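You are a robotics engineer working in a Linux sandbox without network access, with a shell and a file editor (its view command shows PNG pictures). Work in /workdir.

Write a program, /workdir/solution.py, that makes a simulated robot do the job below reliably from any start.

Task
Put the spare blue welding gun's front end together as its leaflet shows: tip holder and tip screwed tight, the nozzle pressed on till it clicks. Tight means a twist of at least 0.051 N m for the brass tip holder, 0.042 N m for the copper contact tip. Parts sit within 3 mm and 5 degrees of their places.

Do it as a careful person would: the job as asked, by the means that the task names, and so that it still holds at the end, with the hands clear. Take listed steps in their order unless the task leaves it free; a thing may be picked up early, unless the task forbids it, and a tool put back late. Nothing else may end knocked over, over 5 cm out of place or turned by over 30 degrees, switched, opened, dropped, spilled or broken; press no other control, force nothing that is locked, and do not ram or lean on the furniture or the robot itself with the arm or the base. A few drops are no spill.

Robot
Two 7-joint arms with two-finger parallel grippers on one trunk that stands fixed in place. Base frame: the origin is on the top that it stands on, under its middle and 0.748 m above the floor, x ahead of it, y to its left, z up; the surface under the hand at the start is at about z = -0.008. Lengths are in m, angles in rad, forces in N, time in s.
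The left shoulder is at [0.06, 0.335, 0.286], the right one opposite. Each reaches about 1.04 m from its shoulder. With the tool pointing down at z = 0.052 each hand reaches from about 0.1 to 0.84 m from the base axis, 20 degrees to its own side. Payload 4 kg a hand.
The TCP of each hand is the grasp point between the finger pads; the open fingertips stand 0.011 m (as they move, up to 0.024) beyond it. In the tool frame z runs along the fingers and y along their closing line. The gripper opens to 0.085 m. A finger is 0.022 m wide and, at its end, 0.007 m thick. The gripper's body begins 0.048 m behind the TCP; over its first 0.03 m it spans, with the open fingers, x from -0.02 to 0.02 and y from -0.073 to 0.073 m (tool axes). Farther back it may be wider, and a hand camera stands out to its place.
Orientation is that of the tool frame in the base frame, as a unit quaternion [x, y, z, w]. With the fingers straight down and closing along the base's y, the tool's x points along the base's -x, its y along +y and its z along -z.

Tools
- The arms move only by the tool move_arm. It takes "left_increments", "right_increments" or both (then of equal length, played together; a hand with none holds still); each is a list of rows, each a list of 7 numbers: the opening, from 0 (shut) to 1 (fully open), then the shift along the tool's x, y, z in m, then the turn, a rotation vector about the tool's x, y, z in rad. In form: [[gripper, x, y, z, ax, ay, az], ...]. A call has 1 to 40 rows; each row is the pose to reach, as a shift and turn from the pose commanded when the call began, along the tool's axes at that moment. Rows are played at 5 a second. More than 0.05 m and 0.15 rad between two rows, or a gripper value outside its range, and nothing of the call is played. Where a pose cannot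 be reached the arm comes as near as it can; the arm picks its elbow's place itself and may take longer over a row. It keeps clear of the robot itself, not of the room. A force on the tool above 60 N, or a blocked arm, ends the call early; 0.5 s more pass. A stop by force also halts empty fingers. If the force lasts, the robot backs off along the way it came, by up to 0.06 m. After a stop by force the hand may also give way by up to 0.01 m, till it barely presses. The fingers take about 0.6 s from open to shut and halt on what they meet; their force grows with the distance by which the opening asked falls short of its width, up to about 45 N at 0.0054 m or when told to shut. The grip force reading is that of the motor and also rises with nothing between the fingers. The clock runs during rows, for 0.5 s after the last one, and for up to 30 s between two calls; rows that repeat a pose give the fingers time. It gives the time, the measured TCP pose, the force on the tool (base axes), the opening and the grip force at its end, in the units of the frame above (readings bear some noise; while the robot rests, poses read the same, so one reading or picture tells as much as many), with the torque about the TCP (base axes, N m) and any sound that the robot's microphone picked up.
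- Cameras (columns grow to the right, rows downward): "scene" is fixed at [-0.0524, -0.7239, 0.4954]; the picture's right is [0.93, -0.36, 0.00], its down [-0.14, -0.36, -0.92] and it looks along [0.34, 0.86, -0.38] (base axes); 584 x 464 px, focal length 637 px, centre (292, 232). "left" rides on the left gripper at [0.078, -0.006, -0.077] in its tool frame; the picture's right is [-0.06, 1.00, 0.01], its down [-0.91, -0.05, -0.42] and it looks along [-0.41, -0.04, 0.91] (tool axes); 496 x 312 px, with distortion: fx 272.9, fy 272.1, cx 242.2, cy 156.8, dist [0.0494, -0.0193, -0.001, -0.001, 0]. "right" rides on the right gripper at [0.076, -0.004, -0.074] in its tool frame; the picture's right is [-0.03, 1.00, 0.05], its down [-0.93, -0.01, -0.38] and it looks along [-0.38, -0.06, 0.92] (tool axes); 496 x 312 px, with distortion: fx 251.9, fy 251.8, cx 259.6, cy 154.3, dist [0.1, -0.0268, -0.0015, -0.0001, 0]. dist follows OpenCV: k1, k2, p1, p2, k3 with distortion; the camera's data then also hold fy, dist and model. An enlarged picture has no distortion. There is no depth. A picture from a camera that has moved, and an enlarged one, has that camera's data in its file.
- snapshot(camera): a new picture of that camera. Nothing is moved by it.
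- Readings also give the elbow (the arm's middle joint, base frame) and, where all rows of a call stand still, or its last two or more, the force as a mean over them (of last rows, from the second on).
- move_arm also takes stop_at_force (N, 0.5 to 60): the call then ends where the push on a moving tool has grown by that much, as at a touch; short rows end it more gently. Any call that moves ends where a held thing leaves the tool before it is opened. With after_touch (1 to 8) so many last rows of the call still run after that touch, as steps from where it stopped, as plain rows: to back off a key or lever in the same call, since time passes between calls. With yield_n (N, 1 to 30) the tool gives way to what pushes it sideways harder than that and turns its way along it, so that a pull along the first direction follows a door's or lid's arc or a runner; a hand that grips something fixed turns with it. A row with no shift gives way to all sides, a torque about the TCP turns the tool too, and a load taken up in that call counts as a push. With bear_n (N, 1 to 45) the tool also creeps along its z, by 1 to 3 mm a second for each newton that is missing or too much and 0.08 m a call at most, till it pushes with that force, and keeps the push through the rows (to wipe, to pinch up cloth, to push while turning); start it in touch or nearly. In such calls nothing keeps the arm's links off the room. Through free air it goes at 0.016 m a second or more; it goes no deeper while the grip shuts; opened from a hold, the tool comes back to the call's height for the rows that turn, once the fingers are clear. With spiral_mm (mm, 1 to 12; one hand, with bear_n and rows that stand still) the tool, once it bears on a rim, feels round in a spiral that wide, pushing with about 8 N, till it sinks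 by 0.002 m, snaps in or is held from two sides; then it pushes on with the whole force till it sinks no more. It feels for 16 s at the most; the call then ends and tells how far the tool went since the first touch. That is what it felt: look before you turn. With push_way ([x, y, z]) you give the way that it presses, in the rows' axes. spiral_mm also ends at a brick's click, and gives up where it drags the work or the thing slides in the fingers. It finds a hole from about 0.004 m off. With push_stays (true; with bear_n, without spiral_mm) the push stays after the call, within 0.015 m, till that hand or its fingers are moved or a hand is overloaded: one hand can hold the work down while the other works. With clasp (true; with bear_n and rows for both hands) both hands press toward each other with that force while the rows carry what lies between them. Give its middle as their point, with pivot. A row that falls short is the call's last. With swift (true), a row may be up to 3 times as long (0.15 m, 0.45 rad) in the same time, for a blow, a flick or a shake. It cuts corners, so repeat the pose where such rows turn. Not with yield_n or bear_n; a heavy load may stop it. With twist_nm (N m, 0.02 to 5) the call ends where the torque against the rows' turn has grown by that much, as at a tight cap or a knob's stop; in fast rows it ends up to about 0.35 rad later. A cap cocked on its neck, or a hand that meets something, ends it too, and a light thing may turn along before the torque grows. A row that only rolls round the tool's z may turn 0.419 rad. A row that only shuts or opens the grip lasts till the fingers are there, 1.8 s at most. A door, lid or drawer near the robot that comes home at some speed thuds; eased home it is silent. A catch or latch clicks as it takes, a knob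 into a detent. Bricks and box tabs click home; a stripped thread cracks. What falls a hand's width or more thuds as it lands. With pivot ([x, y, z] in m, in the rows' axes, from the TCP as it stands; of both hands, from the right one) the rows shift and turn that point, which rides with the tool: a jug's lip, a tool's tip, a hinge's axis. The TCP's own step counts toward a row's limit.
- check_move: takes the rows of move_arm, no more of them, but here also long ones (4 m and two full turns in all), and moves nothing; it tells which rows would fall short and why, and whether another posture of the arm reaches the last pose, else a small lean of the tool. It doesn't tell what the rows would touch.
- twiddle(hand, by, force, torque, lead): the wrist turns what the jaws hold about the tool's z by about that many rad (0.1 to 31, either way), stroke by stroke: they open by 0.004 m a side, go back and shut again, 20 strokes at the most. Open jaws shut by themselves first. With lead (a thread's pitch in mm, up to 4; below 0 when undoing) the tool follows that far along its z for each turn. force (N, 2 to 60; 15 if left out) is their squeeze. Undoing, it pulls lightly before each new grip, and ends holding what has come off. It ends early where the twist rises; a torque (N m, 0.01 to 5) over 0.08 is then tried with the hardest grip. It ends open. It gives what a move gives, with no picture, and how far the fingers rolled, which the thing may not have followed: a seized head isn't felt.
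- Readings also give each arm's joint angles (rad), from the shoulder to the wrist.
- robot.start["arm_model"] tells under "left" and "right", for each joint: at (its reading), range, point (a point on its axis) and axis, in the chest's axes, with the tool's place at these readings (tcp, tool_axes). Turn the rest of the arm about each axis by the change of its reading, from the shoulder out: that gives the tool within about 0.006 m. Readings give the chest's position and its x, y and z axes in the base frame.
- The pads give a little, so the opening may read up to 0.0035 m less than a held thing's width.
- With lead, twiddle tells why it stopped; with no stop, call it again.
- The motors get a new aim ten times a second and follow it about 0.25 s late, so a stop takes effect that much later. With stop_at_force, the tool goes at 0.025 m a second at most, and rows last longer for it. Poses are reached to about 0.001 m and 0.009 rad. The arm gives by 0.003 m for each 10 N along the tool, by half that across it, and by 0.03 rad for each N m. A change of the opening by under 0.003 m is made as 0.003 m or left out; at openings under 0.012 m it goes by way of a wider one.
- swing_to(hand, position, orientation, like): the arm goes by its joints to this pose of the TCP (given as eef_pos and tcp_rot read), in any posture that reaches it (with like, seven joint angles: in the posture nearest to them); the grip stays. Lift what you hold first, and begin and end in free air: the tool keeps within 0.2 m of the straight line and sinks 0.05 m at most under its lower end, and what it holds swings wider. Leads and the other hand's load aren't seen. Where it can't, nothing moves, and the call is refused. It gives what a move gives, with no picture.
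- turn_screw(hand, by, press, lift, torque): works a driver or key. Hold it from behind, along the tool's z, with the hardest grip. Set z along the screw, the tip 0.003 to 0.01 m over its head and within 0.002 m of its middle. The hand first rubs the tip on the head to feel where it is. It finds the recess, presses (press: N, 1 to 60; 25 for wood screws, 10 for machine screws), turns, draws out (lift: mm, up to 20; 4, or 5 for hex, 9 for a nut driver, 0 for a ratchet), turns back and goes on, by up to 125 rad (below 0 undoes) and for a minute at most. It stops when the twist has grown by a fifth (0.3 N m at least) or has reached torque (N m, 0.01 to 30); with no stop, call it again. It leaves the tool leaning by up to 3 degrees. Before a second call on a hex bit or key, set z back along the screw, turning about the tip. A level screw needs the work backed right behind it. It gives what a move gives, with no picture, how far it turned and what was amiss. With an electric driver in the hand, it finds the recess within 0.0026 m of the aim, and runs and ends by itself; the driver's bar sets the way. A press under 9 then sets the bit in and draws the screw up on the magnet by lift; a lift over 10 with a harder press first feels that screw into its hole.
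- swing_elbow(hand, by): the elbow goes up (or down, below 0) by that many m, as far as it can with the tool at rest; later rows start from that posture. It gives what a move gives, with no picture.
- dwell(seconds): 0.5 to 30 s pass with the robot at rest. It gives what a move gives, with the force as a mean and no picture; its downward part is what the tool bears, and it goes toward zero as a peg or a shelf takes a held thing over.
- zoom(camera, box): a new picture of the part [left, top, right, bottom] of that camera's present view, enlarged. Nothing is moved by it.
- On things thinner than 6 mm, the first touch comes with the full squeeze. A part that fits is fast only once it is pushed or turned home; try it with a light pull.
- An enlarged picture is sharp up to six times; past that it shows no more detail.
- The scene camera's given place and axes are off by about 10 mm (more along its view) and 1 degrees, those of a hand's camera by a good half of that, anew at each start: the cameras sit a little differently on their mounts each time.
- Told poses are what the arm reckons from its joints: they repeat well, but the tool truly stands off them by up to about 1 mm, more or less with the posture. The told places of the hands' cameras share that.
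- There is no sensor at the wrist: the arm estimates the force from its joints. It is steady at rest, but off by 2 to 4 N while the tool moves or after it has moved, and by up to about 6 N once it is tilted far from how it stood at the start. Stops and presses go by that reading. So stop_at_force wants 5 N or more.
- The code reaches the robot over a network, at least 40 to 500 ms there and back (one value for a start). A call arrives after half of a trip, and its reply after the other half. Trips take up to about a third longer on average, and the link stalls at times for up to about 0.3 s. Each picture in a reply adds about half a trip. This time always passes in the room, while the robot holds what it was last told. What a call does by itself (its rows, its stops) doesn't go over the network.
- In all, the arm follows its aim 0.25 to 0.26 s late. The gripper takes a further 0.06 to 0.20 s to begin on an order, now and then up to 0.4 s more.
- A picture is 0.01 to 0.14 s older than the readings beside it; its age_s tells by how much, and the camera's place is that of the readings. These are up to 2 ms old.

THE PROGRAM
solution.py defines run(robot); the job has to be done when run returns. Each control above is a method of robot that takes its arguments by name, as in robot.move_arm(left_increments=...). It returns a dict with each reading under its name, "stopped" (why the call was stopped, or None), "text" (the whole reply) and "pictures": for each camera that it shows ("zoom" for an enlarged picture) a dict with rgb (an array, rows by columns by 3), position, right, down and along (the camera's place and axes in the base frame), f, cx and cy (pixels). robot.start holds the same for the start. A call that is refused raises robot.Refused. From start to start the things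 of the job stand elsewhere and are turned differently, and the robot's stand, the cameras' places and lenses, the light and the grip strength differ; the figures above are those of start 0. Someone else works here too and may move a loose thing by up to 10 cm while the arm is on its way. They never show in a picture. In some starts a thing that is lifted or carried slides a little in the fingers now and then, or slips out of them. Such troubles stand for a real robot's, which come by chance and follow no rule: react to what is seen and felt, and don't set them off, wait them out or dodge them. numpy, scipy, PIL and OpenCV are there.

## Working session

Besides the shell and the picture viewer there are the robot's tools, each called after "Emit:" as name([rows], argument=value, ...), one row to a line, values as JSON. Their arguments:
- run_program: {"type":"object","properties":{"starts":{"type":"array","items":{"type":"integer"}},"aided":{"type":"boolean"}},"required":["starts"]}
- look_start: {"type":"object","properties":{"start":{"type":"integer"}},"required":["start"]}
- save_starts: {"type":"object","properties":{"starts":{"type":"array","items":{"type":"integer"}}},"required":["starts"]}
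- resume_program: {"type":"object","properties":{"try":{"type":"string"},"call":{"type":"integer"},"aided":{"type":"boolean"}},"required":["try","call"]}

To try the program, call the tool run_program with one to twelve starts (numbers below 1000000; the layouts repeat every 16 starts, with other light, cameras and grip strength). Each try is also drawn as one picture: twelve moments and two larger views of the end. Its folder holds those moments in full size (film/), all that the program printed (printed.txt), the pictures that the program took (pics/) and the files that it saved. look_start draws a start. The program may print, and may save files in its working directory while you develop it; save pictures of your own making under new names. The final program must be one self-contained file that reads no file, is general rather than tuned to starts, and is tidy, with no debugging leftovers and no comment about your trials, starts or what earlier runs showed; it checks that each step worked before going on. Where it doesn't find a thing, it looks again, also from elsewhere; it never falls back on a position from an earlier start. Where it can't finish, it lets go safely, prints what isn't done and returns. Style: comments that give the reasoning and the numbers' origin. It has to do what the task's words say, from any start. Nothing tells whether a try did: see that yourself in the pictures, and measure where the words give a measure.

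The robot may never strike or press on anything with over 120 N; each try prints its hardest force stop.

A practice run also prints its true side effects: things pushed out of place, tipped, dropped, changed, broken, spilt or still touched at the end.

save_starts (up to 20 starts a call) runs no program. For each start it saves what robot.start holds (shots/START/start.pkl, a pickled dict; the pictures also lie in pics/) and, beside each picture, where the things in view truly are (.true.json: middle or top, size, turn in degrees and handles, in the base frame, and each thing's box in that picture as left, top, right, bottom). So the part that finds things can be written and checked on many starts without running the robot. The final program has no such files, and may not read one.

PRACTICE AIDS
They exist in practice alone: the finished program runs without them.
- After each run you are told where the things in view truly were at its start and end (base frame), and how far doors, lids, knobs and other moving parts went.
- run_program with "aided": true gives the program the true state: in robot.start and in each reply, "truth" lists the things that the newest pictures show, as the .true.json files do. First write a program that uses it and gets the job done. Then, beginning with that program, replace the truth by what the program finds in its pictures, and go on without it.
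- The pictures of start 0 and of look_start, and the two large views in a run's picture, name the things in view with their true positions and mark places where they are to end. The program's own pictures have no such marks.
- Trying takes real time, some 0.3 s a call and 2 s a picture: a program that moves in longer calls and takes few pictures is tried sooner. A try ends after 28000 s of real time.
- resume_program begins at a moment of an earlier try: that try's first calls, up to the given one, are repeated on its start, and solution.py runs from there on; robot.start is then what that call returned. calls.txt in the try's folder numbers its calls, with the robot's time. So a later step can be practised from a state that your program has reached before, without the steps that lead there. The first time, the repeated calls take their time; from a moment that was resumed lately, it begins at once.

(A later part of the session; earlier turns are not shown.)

Emit:
run_program(starts=[344,345])

```text
start 344: the program ran to its end; ended at 1052 s after 504 calls; force stops 0; side effects: none; picture: runs/049_start344/film.png
truly, at the start (base frame, m): black heat shield middle [0.481, 0.028, 0.009], turned -87.0 degrees; red insulator middle [0.274, 0.251, 0.003], turned 80.0 degrees; nozzle spring middle [0.244, 0.056, 0.003], turned 69.0 degrees; white gas diffuser middle [0.381, 0.208, 0.007], turned -1.0 degrees; brass tip holder middle [0.377, 0.087, 0.024], turned 146.0 degrees; copper contact tip middle [0.391, 0.047, 0.019], turned -93.0 degrees; gas nozzle middle [0.442, 0.093, 0.05], turned -149.0 degrees; long steel rib middle [0.277, -0.089, 0.027], turned -40.0 degrees; black leg insert middle [0.445, -0.025, 0.006], turned -96.0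 degrees; long steel rib middle [0.255, -0.115, 0.027], turned -40.0 degrees; black leg insert middle [0.458, -0.097, 0.006], turned -75.0 degrees; gun parts board middle [0.394, 0.095, 0.011], turned -93.0 degrees; long steel rib middle [0.233, -0.141, 0.027], turned -40.0 degrees; black leg insert middle [0.473, -0.165, 0.006], turned -68.0 degrees; long steel rib middle [0.211, -0.167, 0.027], turned -40.0 degrees; long rib comb middle [0.244, -0.128, 0.009], turned -40.0 degrees
truly, at the end (base frame, m): black heat shield middle [0.338, 0.251, 0.115], turned -51.0 degrees; red insulator middle [0.338, 0.251, 0.128], turned 93.0 degrees; nozzle spring middle [0.338, 0.251, 0.14], turned -119.0 degrees; white gas diffuser middle [0.338, 0.251, 0.161], turned -22.0 degrees; brass tip holder middle [0.338, 0.251, 0.161], turned -177.0 degrees; copper contact tip middle [0.338, 0.251, 0.183], turned -2.0 degrees; gas nozzle middle [0.338, 0.251, 0.161], turned -136.0 degrees; dumbbell grip middle [0.376, 0.604, 0.052], turned -95.0 degrees; timing sprocket middle [0.249, 0.657, 0.009], turned -153.0 degrees; timing sprocket middle [0.298, 0.583, 0.009], turned -114.0 degrees
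heat shield: in place
insulator: in place
spring: it slipped out of the fingers
spring: in place
tip holder: in place
diffuser: in place
contact tip: in place
nozzle: in place

start 345: the program ran to its end; ended at 898 s after 419 calls; force stops 0; side effects: none; picture: runs/049_start345/film.png
truly, at the start (base frame, m): red insulator middle [0.399, -0.075, 0.002], turned 58.0 degrees; nozzle spring middle [0.262, -0.085, 0.016], turned -86.0 degrees; white gas diffuser middle [0.398, -0.179, 0.005], turned 161.0 degrees; brass tip holder middle [0.279, -0.147, 0.023], turned 51.0 degrees; copper contact tip middle [0.267, -0.183, 0.018], turned -101.0 degrees; gas nozzle middle [0.325, -0.144, 0.049], turned -74.0 degrees; long steel rib middle [0.319, -0.396, 0.024], turned -94.0 degrees; black leg insert middle [0.45, -0.341, 0.005], turned -86.0 degrees; welding gun leaflet middle [0.573, -0.071, 0.125], turned -90.0 degrees; long steel rib middle [0.287, -0.393, 0.024], turned -94.0 degrees; black leg insert middle [0.452, -0.416, 0.005], turned -138.0 degrees; black leg insert middle [0.424, -0.266, 0.005], turned -76.0 degrees; black leg insert middle [0.389, -0.458, 0.005], turned -45.0 degrees; long steel rib middle [0.256, -0.391, 0.024], turned -94.0 degrees; long steel rib middle [0.224, -0.389, 0.024], turned -94.0 degrees; long rib comb middle [0.271, -0.392, 0.007], turned -94.0 degrees
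truly, at the end (base frame, m): black heat shield middle [0.264, -0.011, 0.115], turned 46.0 degrees; red insulator middle [0.264, -0.012, 0.127], turned 47.0 degrees; white gas diffuser middle [0.264, -0.012, 0.161], turned 146.0 degrees; brass tip holder middle [0.264, -0.012, 0.161], turned -151.0 degrees; copper contact tip middle [0.264, -0.012, 0.183], turned 73.0 degrees; gas nozzle middle [0.265, -0.013, 0.162], turned -75.0 degrees; slotted steel plate middle [0.299, -0.679, -0.001], turned -78.0 degrees
heat shield: in place
insulator: in place
spring: in place
tip holder: in place
diffuser: in place
contact tip: in place
nozzle: in place
```

Emit:
run_program(starts=[346,347,348,349,350,351,352,353,354,355])

```text
start 346: the program ran to its end; ended at 972 s after 443 calls; force stops 0; side effects: none; picture: runs/050_start346/film.png
truly, at the start (base frame, m): black heat shield middle [0.185, 0.161, 0.001], turned -29.0 degrees; red insulator middle [0.309, 0.272, 0.0], turned -8.0 degrees; nozzle spring middle [0.181, 0.213, 0.001], turned -107.0 degrees; white gas diffuser middle [0.297, 0.318, 0.004], turned -83.0 degrees; brass tip holder middle [0.285, 0.14, 0.021], turned 139.0 degrees; copper contact tip middle [0.294, 0.114, 0.016], turned -86.0 degrees; gas nozzle middle [0.323, 0.147, 0.045], turned -29.0 degrees; welding gun leaflet middle [0.474, 0.315, 0.126], turned -86.0 degrees; long steel rib middle [0.342, -0.057, 0.026], turned -84.0 degrees; long steel rib middle [0.308, -0.061, 0.026], turned -84.0 degrees; long steel rib middle [0.273, -0.065, 0.026], turned -84.0 degrees; black leg insert middle [0.412, -0.022, 0.005], turned -73.0 degrees; black leg insert middle [0.408, 0.057, 0.005], turned -84.0 degrees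; hand guard middle [0.284, 0.634, 0.001], turned -131.0 degrees; long steel rib middle [0.238, -0.069, 0.026], turned -84.0 degrees; hand guard middle [0.261, 0.534, 0.001], turned -44.0 degrees
truly, at the end (base frame, m): black heat shield middle [0.244, 0.306, 0.108], turned -30.0 degrees; white gas diffuser middle [0.244, 0.306, 0.152], turned -146.0 degrees; brass tip holder middle [0.244, 0.306, 0.152], turned -146.0 degrees; copper contact tip middle [0.244, 0.306, 0.173], turned -40.0 degrees; gas nozzle middle [0.244, 0.307, 0.152], turned -21.0 degrees; dumbbell grip middle [0.252, 0.723, 0.05], turned -90.0 degrees; hand guard middle [0.284, 0.634, 0.001], turned -131.0 degrees; timing sprocket middle [0.081, 0.687, 0.007], turned -60.0 degrees; hand guard middle [0.261, 0.534, 0.001], turned -44.0 degrees
heat shield: in place
insulator: in place
spring: in place
tip holder: in place
diffuser: in place
contact tip: in place
nozzle: in place

start 347: the program ran to its end; ended at 1182 s after 477 calls; force stops 0; side effects: none; picture: runs/050_start347/film.png
truly, at the start (base frame, m): black heat shield middle [0.233, -0.01, -0.002], turned -10.0 degrees; red insulator middle [0.241, 0.032, 0.0], turned -103.0 degrees; nozzle spring middle [0.377, -0.189, -0.002], turned -6.0 degrees; brass tip holder middle [0.333, -0.114, 0.013], turned -127.0 degrees; copper contact tip middle [0.318, -0.134, 0.014], turned -94.0 degrees; gas nozzle middle [0.372, -0.085, 0.047], turned -128.0 degrees; welding gun leaflet middle [0.576, 0.017, 0.116], turned -97.0 degrees; hand guard middle [0.332, 0.281, -0.004], turned -127.0 degrees; long steel rib middle [0.339, -0.316, 0.022], turned -94.0 degrees; long steel rib middle [0.304,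 -0.313, 0.022], turned -94.0 degrees; long steel rib middle [0.269, -0.311, 0.022], turned -94.0 degrees; black leg insert middle [0.423, -0.215, 0.0], turned -94.0 degrees; gun parts board middle [0.321, -0.082, 0.006], turned -94.0 degrees; long steel rib middle [0.233, -0.309, 0.022], turned -94.0 degrees; black leg insert middle [0.418, -0.286, 0.0], turned -94.0 degrees; long rib comb middle [0.286, -0.312, 0.003], turned -94.0 degrees
truly, at the end (base frame, m): black heat shield middle [0.304, 0.052, 0.117], turned 133.0 degrees; nozzle spring middle [0.304, 0.052, 0.144], turned -94.0 degrees; white gas diffuser middle [0.304, 0.052, 0.166], turned -101.0 degrees; brass tip holder middle [0.304, 0.052, 0.166], turned -29.0 degrees; copper contact tip middle [0.304, 0.052, 0.189], turned 153.0 degrees; gas nozzle middle [0.305, 0.052, 0.166], turned -117.0 degrees; slotted steel plate middle [0.253, -0.601, -0.006], turned -99.0 degrees
heat shield: in place
insulator: in place
spring: in place
tip holder: in place
diffuser: in place
contact tip: in place
nozzle: in place

start 348: the program ran to its end; ended at 991 s after 461 calls; force stops 0; side effects: none; picture: runs/050_start348/film.png
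truly, at the start (base frame, m): black heat shield middle [0.409, -0.015, 0.007], turned -97.0 degrees; red insulator middle [0.18, -0.109, 0.021], turned -131.0 degrees; nozzle spring middle [0.329, -0.099, 0.01], turned 137.0 degrees; white gas diffuser middle [0.279, 0.012, 0.026], turned -3.0 degrees; brass tip holder middle [0.244, -0.057, 0.03], turned -108.0 degrees; copper contact tip middle [0.237, -0.095, 0.024], turned -98.0 degrees; gas nozzle middle [0.279, -0.066, 0.058], turned -158.0 degrees; black leg insert middle [0.398, -0.156, 0.01], turned -50.0 degrees; black leg insert middle [0.408, -0.267, 0.01], turned -91.0 degrees; long steel rib middle [0.332, -0.299, 0.032], turned -91.0 degrees; welding gun leaflet middle [0.602, 0.11, 0.127], turned -86.0 degrees; long steel rib middle [0.296, -0.299, 0.032], turned -91.0 degrees; black leg insert middle [0.407, -0.339, 0.01], turned -91.0 degrees; long steel rib middle [0.259, -0.298, 0.032], turned -91.0 degrees; long rib comb middle [0.277, -0.298, 0.013], turned -91.0 degrees; long steel rib middle [0.223, -0.297, 0.032], turned -91.0 degrees
truly, at the end (base frame, m): black heat shield middle [0.28, 0.064, 0.131], turned -85.0 degrees; nozzle spring middle [0.28, 0.064, 0.159], turned -154.0 degrees; white gas diffuser middle [0.28, 0.064, 0.182], turned 29.0 degrees; copper contact tip middle [0.28, 0.064, 0.206], turned 164.0 degrees; gas nozzle middle [0.28, 0.065, 0.182], turned -143.0 degrees; rusty dumbbell disc middle [0.272, 0.645, 0.015], turned -123.0 degrees; dumbbell grip middle [0.321, 0.493, 0.053], turned -101.0 degrees; slotted steel plate middle [0.307, -0.584, 0.003], turned -91.0 degrees; timing sprocket middle [0.204, 0.51, 0.011], turned -67.0 degrees
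heat shield: in place
insulator: in place
spring: in place
tip holder: in place
diffuser: in place
contact tip: in place
nozzle: in place

start 349: the program ran to its end; ended at 1033 s after 453 calls; force stops 0; side effects: none; picture: runs/050_start349/film.png
truly, at the start (base frame, m): black heat shield middle [0.132, -0.086, 0.005], turned -115.0 degrees; red insulator middle [0.194, 0.078, 0.004], turned 25.0 degrees; nozzle spring middle [0.374, -0.036, 0.004], turned 130.0 degrees; white gas diffuser middle [0.168, 0.019, 0.007], turned -84.0 degrees; brass tip holder middle [0.277, -0.029, 0.027], turned -4.0 degrees; copper contact tip middle [0.282, -0.066, 0.021], turned -91.0 degrees; gas nozzle middle [0.337, -0.013, 0.056], turned 179.0 degrees; welding gun leaflet middle [0.593, 0.177, 0.129], turned -87.0 degrees; gun parts board middle [0.283, -0.012, 0.013], turned -91.0 degrees; long steel rib middle [0.297, -0.254, 0.026], turned -93.0 degrees; black leg insert middle [0.405, -0.13, 0.006], turned -63.0 degrees; hand guard middle [0.333, 0.376, 0.003], turned -133.0 degrees; long steel rib middle [0.264, -0.252, 0.026], turned -93.0 degrees; black leg insert middle [0.405, -0.225, 0.006], turned -74.0 degrees; long steel rib middle [0.231, -0.25, 0.026], turned -93.0 degrees; long steel rib middle [0.199, -0.248, 0.026], turned -93.0 degrees
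truly, at the end (base frame, m): black heat shield middle [0.265, 0.11, 0.128], turned -80.0 degrees; nozzle spring middle [0.264, 0.111, 0.156], turned 4.0 degrees; white gas diffuser middle [0.265, 0.111, 0.179], turned -27.0 degrees; brass tip holder middle [0.264, 0.11, 0.179], turned -125.0 degrees; copper contact tip middle [0.264, 0.11, 0.203], turned 125.0 degrees; gas nozzle middle [0.264, 0.111, 0.179], turned -165.0 degrees; rusty dumbbell disc middle [0.282, 0.687, 0.013], turned -96.0 degrees; dumbbell grip middle [0.36, 0.531, 0.047], turned -125.0 degrees; timing sprocket middle [0.184, 0.528, 0.01], turned -114.0 degrees; slotted steel plate middle [0.289, -0.553, 0.0], turned -99.0 degrees
heat shield: there is no room for the fingers round it
heat shield: in place
insulator: in place
spring: in place
tip holder: in place
diffuser: in place
contact tip: in place
nozzle: in place

start 350: the program ran to its end; ended at 1179 s after 523 calls; force stops 0; side effects: none; picture: runs/050_start350/film.png
truly, at the start (base frame, m): black heat shield middle [0.372, -0.076, 0.002], turned -137.0 degrees; red insulator middle [0.13, -0.138, 0.001], turned -96.0 degrees; nozzle spring middle [0.352, 0.072, 0.001], turned 93.0 degrees; white gas diffuser middle [0.161, 0.037, 0.004], turned -89.0 degrees; brass tip holder middle [0.239, -0.022, 0.022], turned 179.0 degrees; copper contact tip middle [0.255, -0.071, 0.017], turned -91.0 degrees; gas nozzle middle [0.305, -0.023, 0.048], turned 114.0 degrees; welding gun leaflet middle [0.534, 0.058, 0.135], turned -87.0 degrees; black leg insert middle [0.409, -0.208, 0.004], turned -63.0 degrees; black leg insert middle [0.355, -0.146, 0.004], turned -78.0 degrees; long steel rib middle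 [0.287, -0.255, 0.027], turned -91.0 degrees; black leg insert middle [0.362, -0.294, 0.004], turned -91.0 degrees; long steel rib middle [0.25, -0.254, 0.027], turned -91.0 degrees; gun parts board middle [0.256, -0.022, 0.009], turned -91.0 degrees; long steel rib middle [0.214, -0.254, 0.027], turned -91.0 degrees; black leg insert middle [0.382, -0.371, 0.004], turned -108.0 degrees
truly, at the end (base frame, m): black heat shield middle [0.233, 0.115, 0.114], turned -142.0 degrees; nozzle spring middle [0.233, 0.115, 0.14], turned 110.0 degrees; white gas diffuser middle [0.233, 0.115, 0.161], turned 0.0 degrees; brass tip holder middle [0.233, 0.114, 0.161], turned 0.0 degrees; copper contact tip middle [0.233, 0.114, 0.183], turned -29.0 degrees; gas nozzle middle [0.233, 0.115, 0.161], turned 150.0 degrees; dumbbell grip middle [0.281, 0.543, 0.046], turned -139.0 degrees; rusty dumbbell disc middle [0.24, 0.669, 0.009], turned -58.0 degrees; slotted steel plate middle [0.263, -0.539, -0.003], turned -91.0 degrees
heat shield: in place
insulator: in place
spring: in place
tip holder: in place
diffuser: in place
contact tip: it does not go onto the neck
contact tip: in place
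nozzle: in place

start 351: the program ran to its end; ended at 880 s after 422 calls; force stops 0; side effects: none; picture: runs/050_start351/film.png
truly, at the start (base frame, m): black heat shield middle [0.143, -0.15, 0.006], turned 160.0 degrees; red insulator middle [0.376, -0.225, 0.005], turned -111.0 degrees; nozzle spring middle [0.351, -0.078, 0.006], turned 177.0 degrees; white gas diffuser middle [0.13, -0.198, 0.009], turned 11.0 degrees; brass tip holder middle [0.269, -0.186, 0.028], turned -110.0 degrees; copper contact tip middle [0.264, -0.222, 0.022], turned -95.0 degrees; gas nozzle middle [0.321, -0.175, 0.056], turned 171.0 degrees; welding gun leaflet middle [0.544, -0.02, 0.123], turned -92.0 degrees; long steel rib middle [0.28, -0.404, 0.029], turned -95.0 degrees; long steel rib middle [0.246, -0.401, 0.029], turned -95.0 degrees; long steel rib middle [0.212, -0.398, 0.029], turned -95.0 degrees; long steel rib middle [0.178, -0.395, 0.029], turned -95.0 degrees; black leg insert middle [0.376, -0.356, 0.008], turned -74.0 degrees; hand guard middle [0.333, 0.191, 0.005], turned -112.0 degrees; long rib comb middle [0.229, -0.4, 0.011], turned -95.0 degrees; black leg insert middle [0.435, -0.31, 0.008], turned -62.0 degrees
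truly, at the end (base frame, m): black heat shield middle [0.254, -0.037, 0.127], turned 174.0 degrees; red insulator middle [0.254, -0.037, 0.14], turned -129.0 degrees; white gas diffuser middle [0.255, -0.037, 0.176], turned -97.0 degrees; copper contact tip middle [0.254, -0.037, 0.2], turned 167.0 degrees; gas nozzle middle [0.254, -0.038, 0.177], turned 167.0 degrees; slotted steel plate middle [0.219, -0.691, 0.002], turned -82.0 degrees; welding table leaflet middle [0.523, -0.707, 0.123], turned -101.0 degrees
heat shield: in place
insulator: in place
spring: in place
tip holder: in place
diffuser: in place
contact tip: in place
nozzle: in place

start 352: the program ran to its end; ended at 896 s after 435 calls; force stops 0; side effects: none; picture: runs/050_start352/film.png
truly, at the start (base frame, m): black heat shield middle [0.387, -0.038, 0.013], turned 73.0 degrees; red insulator middle [0.224, -0.095, -0.002], turned 117.0 degrees; nozzle spring middle [0.193, -0.014, -0.001], turned 146.0 degrees; white gas diffuser middle [0.432, -0.125, 0.002], turned -10.0 degrees; brass tip holder middle [0.303, -0.12, 0.014], turned 37.0 degrees; copper contact tip middle [0.327, -0.152, 0.014], turned -84.0 degrees; gas nozzle middle [0.372, -0.098, 0.046], turned 149.0 degrees; welding gun leaflet middle [0.586, 0.111, 0.135], turned -83.0 degrees; long steel rib middle [0.376, -0.326, 0.024], turned -84.0 degrees; black leg insert middle [0.472, -0.185, 0.002], turned -117.0 degrees; long steel rib middle [0.341, -0.329, 0.024], turned -84.0 degrees; long steel rib middle [0.305, -0.333, 0.024], turned -84.0 degrees; black leg insert middle [0.511, -0.267, 0.002], turned -54.0 degrees; gun parts board middle [0.323, -0.103, 0.007], turned -84.0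 degrees; long steel rib middle [0.269, -0.337, 0.024], turned -84.0 degrees; black leg insert middle [0.46, -0.344, 0.002], turned -83.0 degrees
truly, at the end (base frame, m): black heat shield middle [0.279, 0.034, 0.112], turned 139.0 degrees; white gas diffuser middle [0.279, 0.034, 0.159], turned 94.0 degrees; brass tip holder middle [0.279, 0.034, 0.159], turned -2.0 degrees; copper contact tip middle [0.279, 0.034, 0.181], turned -18.0 degrees; gas nozzle middle [0.279, 0.033, 0.159], turned 146.0 degrees; rusty dumbbell disc middle [0.219, 0.597, 0.008], turned -129.0 degrees; slotted steel plate middle [0.348, -0.622, -0.005], turned -82.0 degrees; dumbbell grip middle [0.269, 0.43, 0.048], turned -44.0 degrees; dumbbell leaflet middle [0.528, 0.611, 0.135], turned -84.0 degrees
heat shield: in place
insulator: in place
spring: in place
tip holder: in place
diffuser: in place
contact tip: in place
nozzle: in place

start 353: the program ran to its end; ended at 911 s after 417 calls; force stops 0; side effects: none; picture: runs/050_start353/film.png
truly, at the start (base frame, m): black heat shield middle [0.16, 0.026, 0.0], turned 7.0 degrees; red insulator middle [0.383, 0.031, -0.001], turned -95.0 degrees; nozzle spring middle [0.171, 0.065, -0.001], turned -12.0 degrees; white gas diffuser middle [0.233, 0.115, 0.002], turned 161.0 degrees; brass tip holder middle [0.269, 0.009, 0.021], turned -94.0 degrees; copper contact tip middle [0.287, -0.03, 0.015], turned -93.0 degrees; gas nozzle middle [0.341, 0.019, 0.048], turned 82.0 degrees; hand guard middle [0.281, 0.354, -0.001], turned -49.0 degrees; welding gun leaflet middle [0.557, 0.095, 0.122], turned -88.0 degrees; black leg insert middle [0.397, -0.099, 0.002], turned -104.0 degrees; thick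 brass washer middle [0.184, 0.39, -0.003], turned -110.0 degrees; gun parts board middle [0.29, 0.021, 0.008], turned -93.0 degrees; hand guard middle [0.247, 0.489, -0.001], turned -60.0 degrees; dumbbell grip middle [0.325, 0.581, 0.046], turned -88.0 degrees; long steel rib middle [0.312, -0.212, 0.025], turned -93.0 degrees; long steel rib middle [0.275, -0.21, 0.025], turned -93.0 degrees
truly, at the end (base frame, m): black heat shield middle [0.272, 0.156, 0.117], turned -13.0 degrees; red insulator middle [0.272, 0.157, 0.13], turned 140.0 degrees; white gas diffuser middle [0.272, 0.157, 0.165], turned -46.0 degrees; brass tip holder middle [0.272, 0.156, 0.165], turned -4.0 degrees; copper contact tip middle [0.272, 0.156, 0.188], turned 40.0 degrees; gas nozzle middle [0.272, 0.156, 0.166], turned 102.0 degrees; dumbbell grip middle [0.325, 0.581, 0.046], turned -88.0 degrees; rusty dumbbell disc middle [0.269, 0.728, 0.007], turned -107.0 degrees; timing sprocket middle [0.189, 0.594, 0.005], turned -55.0 degrees
heat shield: in place
insulator: in place
spring: in place
tip holder: in place
diffuser: in place
contact tip: in place
nozzle: in place

start 354: the program ran to its end; ended at 976 s after 491 calls; force stops 0; side effects: none; picture: runs/050_start354/film.png
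truly, at the start (base frame, m): black heat shield middle [0.417, -0.163, 0.007], turned 166.0 degrees; red insulator middle [0.337, 0.017, 0.006], turned -5.0 degrees; nozzle spring middle [0.34, -0.189, 0.007], turned 25.0 degrees; white gas diffuser middle [0.209, -0.182, 0.01], turned 33.0 degrees; brass tip holder middle [0.316, -0.123, 0.028], turned -4.0 degrees; copper contact tip middle [0.319, -0.154, 0.022], turned -85.0 degrees; gas nozzle middle [0.364, -0.101, 0.054], turned -5.0 degrees; long steel rib middle [0.346, -0.342, 0.03], turned -90.0 degrees; long steel rib middle [0.312, -0.341, 0.03], turned -90.0 degrees; long steel rib middle [0.38, -0.342, 0.03], turned -90.0 degrees; long steel rib middle [0.279, -0.341, 0.03], turned -90.0 degrees; welding gun leaflet middle [0.558, 0.124, 0.122], turned -84.0 degrees; long rib comb middle [0.329, -0.341, 0.012], turned -90.0 degrees; black leg insert middle [0.446, -0.365, 0.01], turned -85.0 degrees; black leg insert middle [0.467, -0.291, 0.01], turned -72.0 degrees; black leg insert middle [0.463, -0.214, 0.01], turned -97.0 degrees
truly, at the end (base frame, m): black heat shield middle [0.28, 0.028, 0.121], turned 112.0 degrees; red insulator middle [0.279, 0.028, 0.134], turned -39.0 degrees; nozzle spring middle [0.279, 0.028, 0.146], turned 47.0 degrees; white gas diffuser middle [0.279, 0.028, 0.168], turned 41.0 degrees; brass tip holder middle [0.279, 0.028, 0.168], turned 41.0 degrees; copper contact tip middle [0.279, 0.028, 0.19], turned 52.0 degrees; gas nozzle middle [0.279, 0.028, 0.168], turned 2.0 degrees; rusty dumbbell disc middle [0.22, 0.617, 0.016], turned -61.0 degrees; dumbbell grip middle [0.312, 0.477, 0.054], turned -138.0 degrees; slotted steel plate middle [0.312, -0.638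, 0.003], turned -82.0 degrees
heat shield: in place
insulator: in place
spring: in place
tip holder: it slipped out of the fingers
tip holder: in place
diffuser: it is not to be seen where it was
diffuser: in place
contact tip: in place
nozzle: in place

start 355: the program ran to its end; ended at 1199 s after 497 calls; force stops 0; side effects: none; picture: runs/050_start355/film.png
truly, at the start (base frame, m): black heat shield middle [0.366, -0.359, 0.015], turned -103.0 degrees; red insulator middle [0.385, -0.199, -0.001], turned -134.0 degrees; nozzle spring middle [0.191, -0.359, 0.0], turned -120.0 degrees; white gas diffuser middle [0.334, -0.194, 0.002], turned -101.0 degrees; brass tip holder middle [0.317, -0.315, 0.022], turned 140.0 degrees; copper contact tip middle [0.309, -0.352, 0.016], turned -86.0 degrees; gas nozzle middle [0.358, -0.296, 0.05], turned 101.0 degrees; welding gun leaflet middle [0.579, -0.183, 0.133], turned -94.0 degrees; long steel rib middle [0.354, -0.529, 0.025], turned -86.0 degrees; long steel rib middle [0.318, -0.531, 0.025], turned -86.0 degrees; black leg insert middle [0.428, -0.49, 0.003], turned -86.0 degrees; black leg insert middle [0.423, -0.418, 0.003], turned -86.0 degrees; long steel rib middle [0.282, -0.534, 0.025], turned -86.0 degrees; black leg insert middle [0.433, -0.562, 0.003], turned -86.0 degrees; long steel rib middle [0.247, -0.536, 0.025], turned -86.0 degrees; long rib comb middle [0.3, -0.532, 0.005], turned -86.0 degrees
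truly, at the end (base frame, m): black heat shield middle [0.271, -0.171, 0.121], turned 11.0 degrees; red insulator middle [0.272, -0.17, 0.135], turned 121.0 degrees; white gas diffuser middle [0.272, -0.171, 0.171], turned -16.0 degrees; brass tip holder middle [0.272, -0.17, 0.171], turned 51.0 degrees; copper contact tip middle [0.272, -0.17, 0.195], turned 147.0 degrees; gas nozzle middle [0.272, -0.17, 0.172], turned 105.0 degrees; long steel rib middle [0.247, -0.536, 0.025], turned -86.0 degrees; long steel rib middle [0.282, -0.534, 0.025], turned -86.0 degrees; long steel rib middle [0.318, -0.531, 0.025], turned -86.0 degrees; long steel rib middle [0.354, -0.529, 0.025], turned -86.0 degrees; long rib comb middle [0.3, -0.532, 0.005], turned -86.0 degrees
heat shield: in place
insulator: in place
spring: in place
tip holder: in place
diffuser: the fingers did not close on it
diffuser: in place
contact tip: in place
nozzle: in place
```

```bash
cd /workdir; python3 - <<'EOF'
import glob,cv2,numpy as np
ims=[]
for d in sorted(glob.glob('runs/049_*')+glob.glob('runs/050_*')):
    f=max(glob.glob(d+'/pics/*zoom.png'),key=lambda f:int(f.split('/')[-1].split('_')[0]))
    im=cv2.resize((255*(cv2.imread(f)/255.)**.7).astype('u1'),None,fx=.6,fy=.6,interpolation=cv2.INTER_AREA); cv2.putText(im,d[-3:],(3,14),0,0.5,(0,255,255),1); ims.append(im)
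cv2.imwrite('tmp/a.png',np.vstack([np.hstack(ims[k:k+4]) for k in (0,4,8)]))
EOF
cmp solution.py tmp/final_v14.py && cmp solution.py runs/050_start355/solution.py && echo same; grep -n -i -E "print\(|open\(|pickle|debug|run [0-9]|layout|trial" solution.py
```

```text
same
1803:                print(f'{part.name}: {trouble}')
2090:            print(f'{part.name}: in place')
2093:        print(f'Stopped: {trouble}. Not done: {", ".join(part.name for part in left)}.')
2100:        print(f'The hands could not be taken clear: {trouble}.')
```

View /workdir/tmp/a.png

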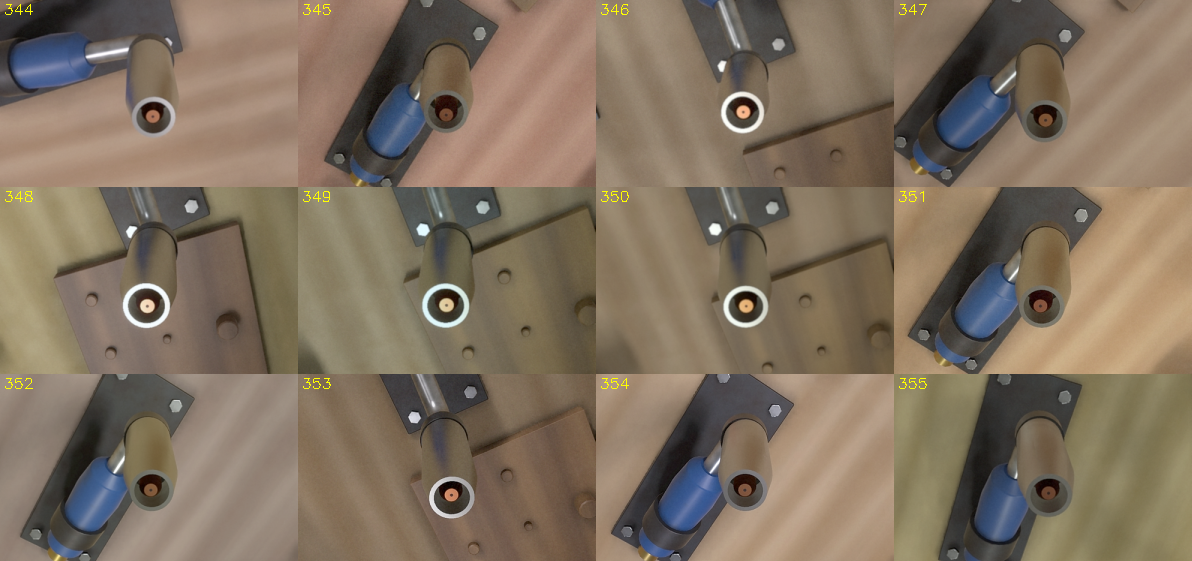

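View /workdir/runs/050_start354/film.png

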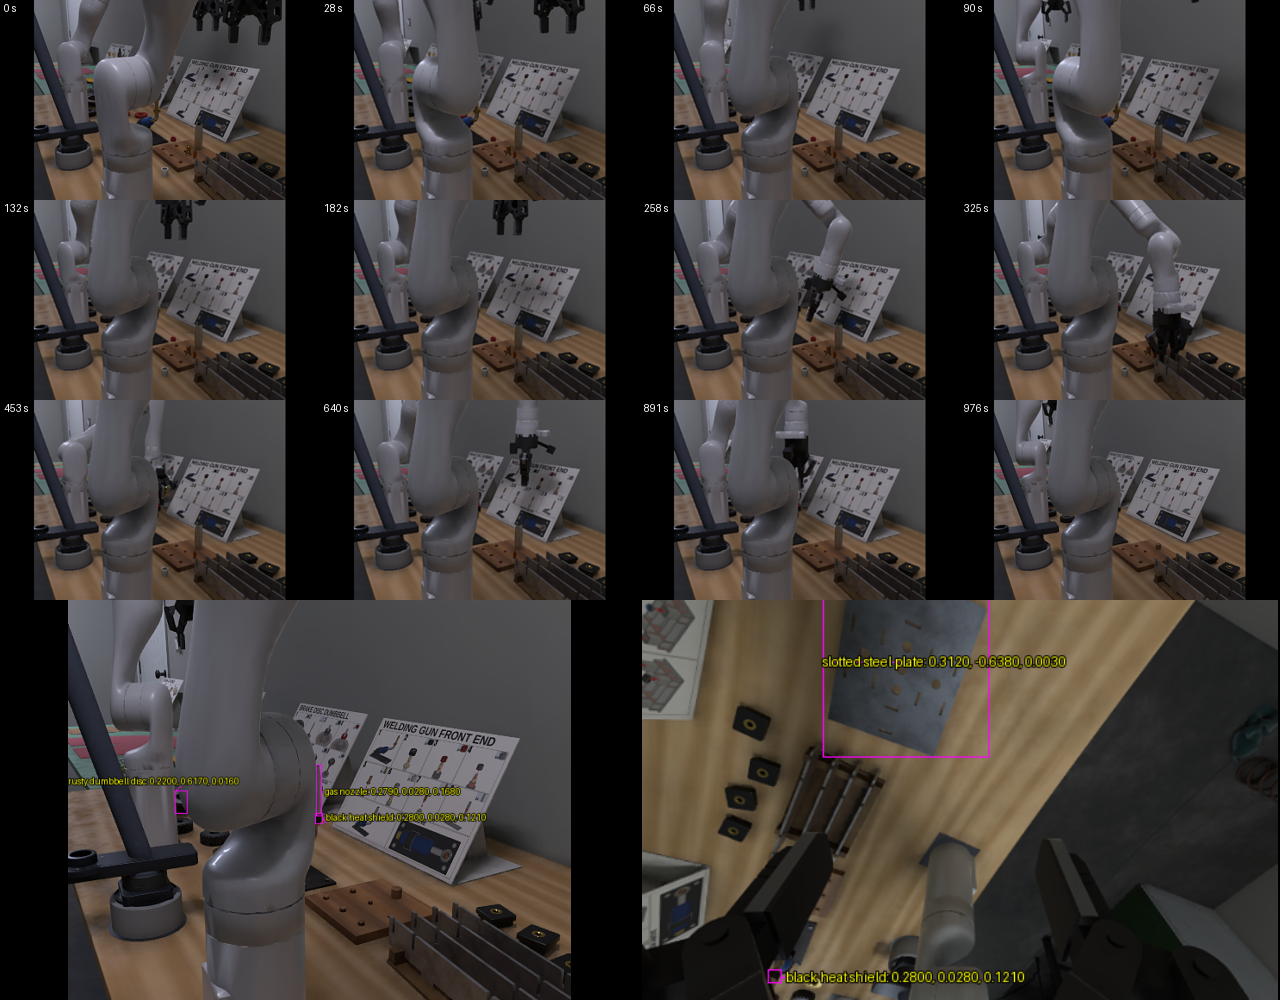

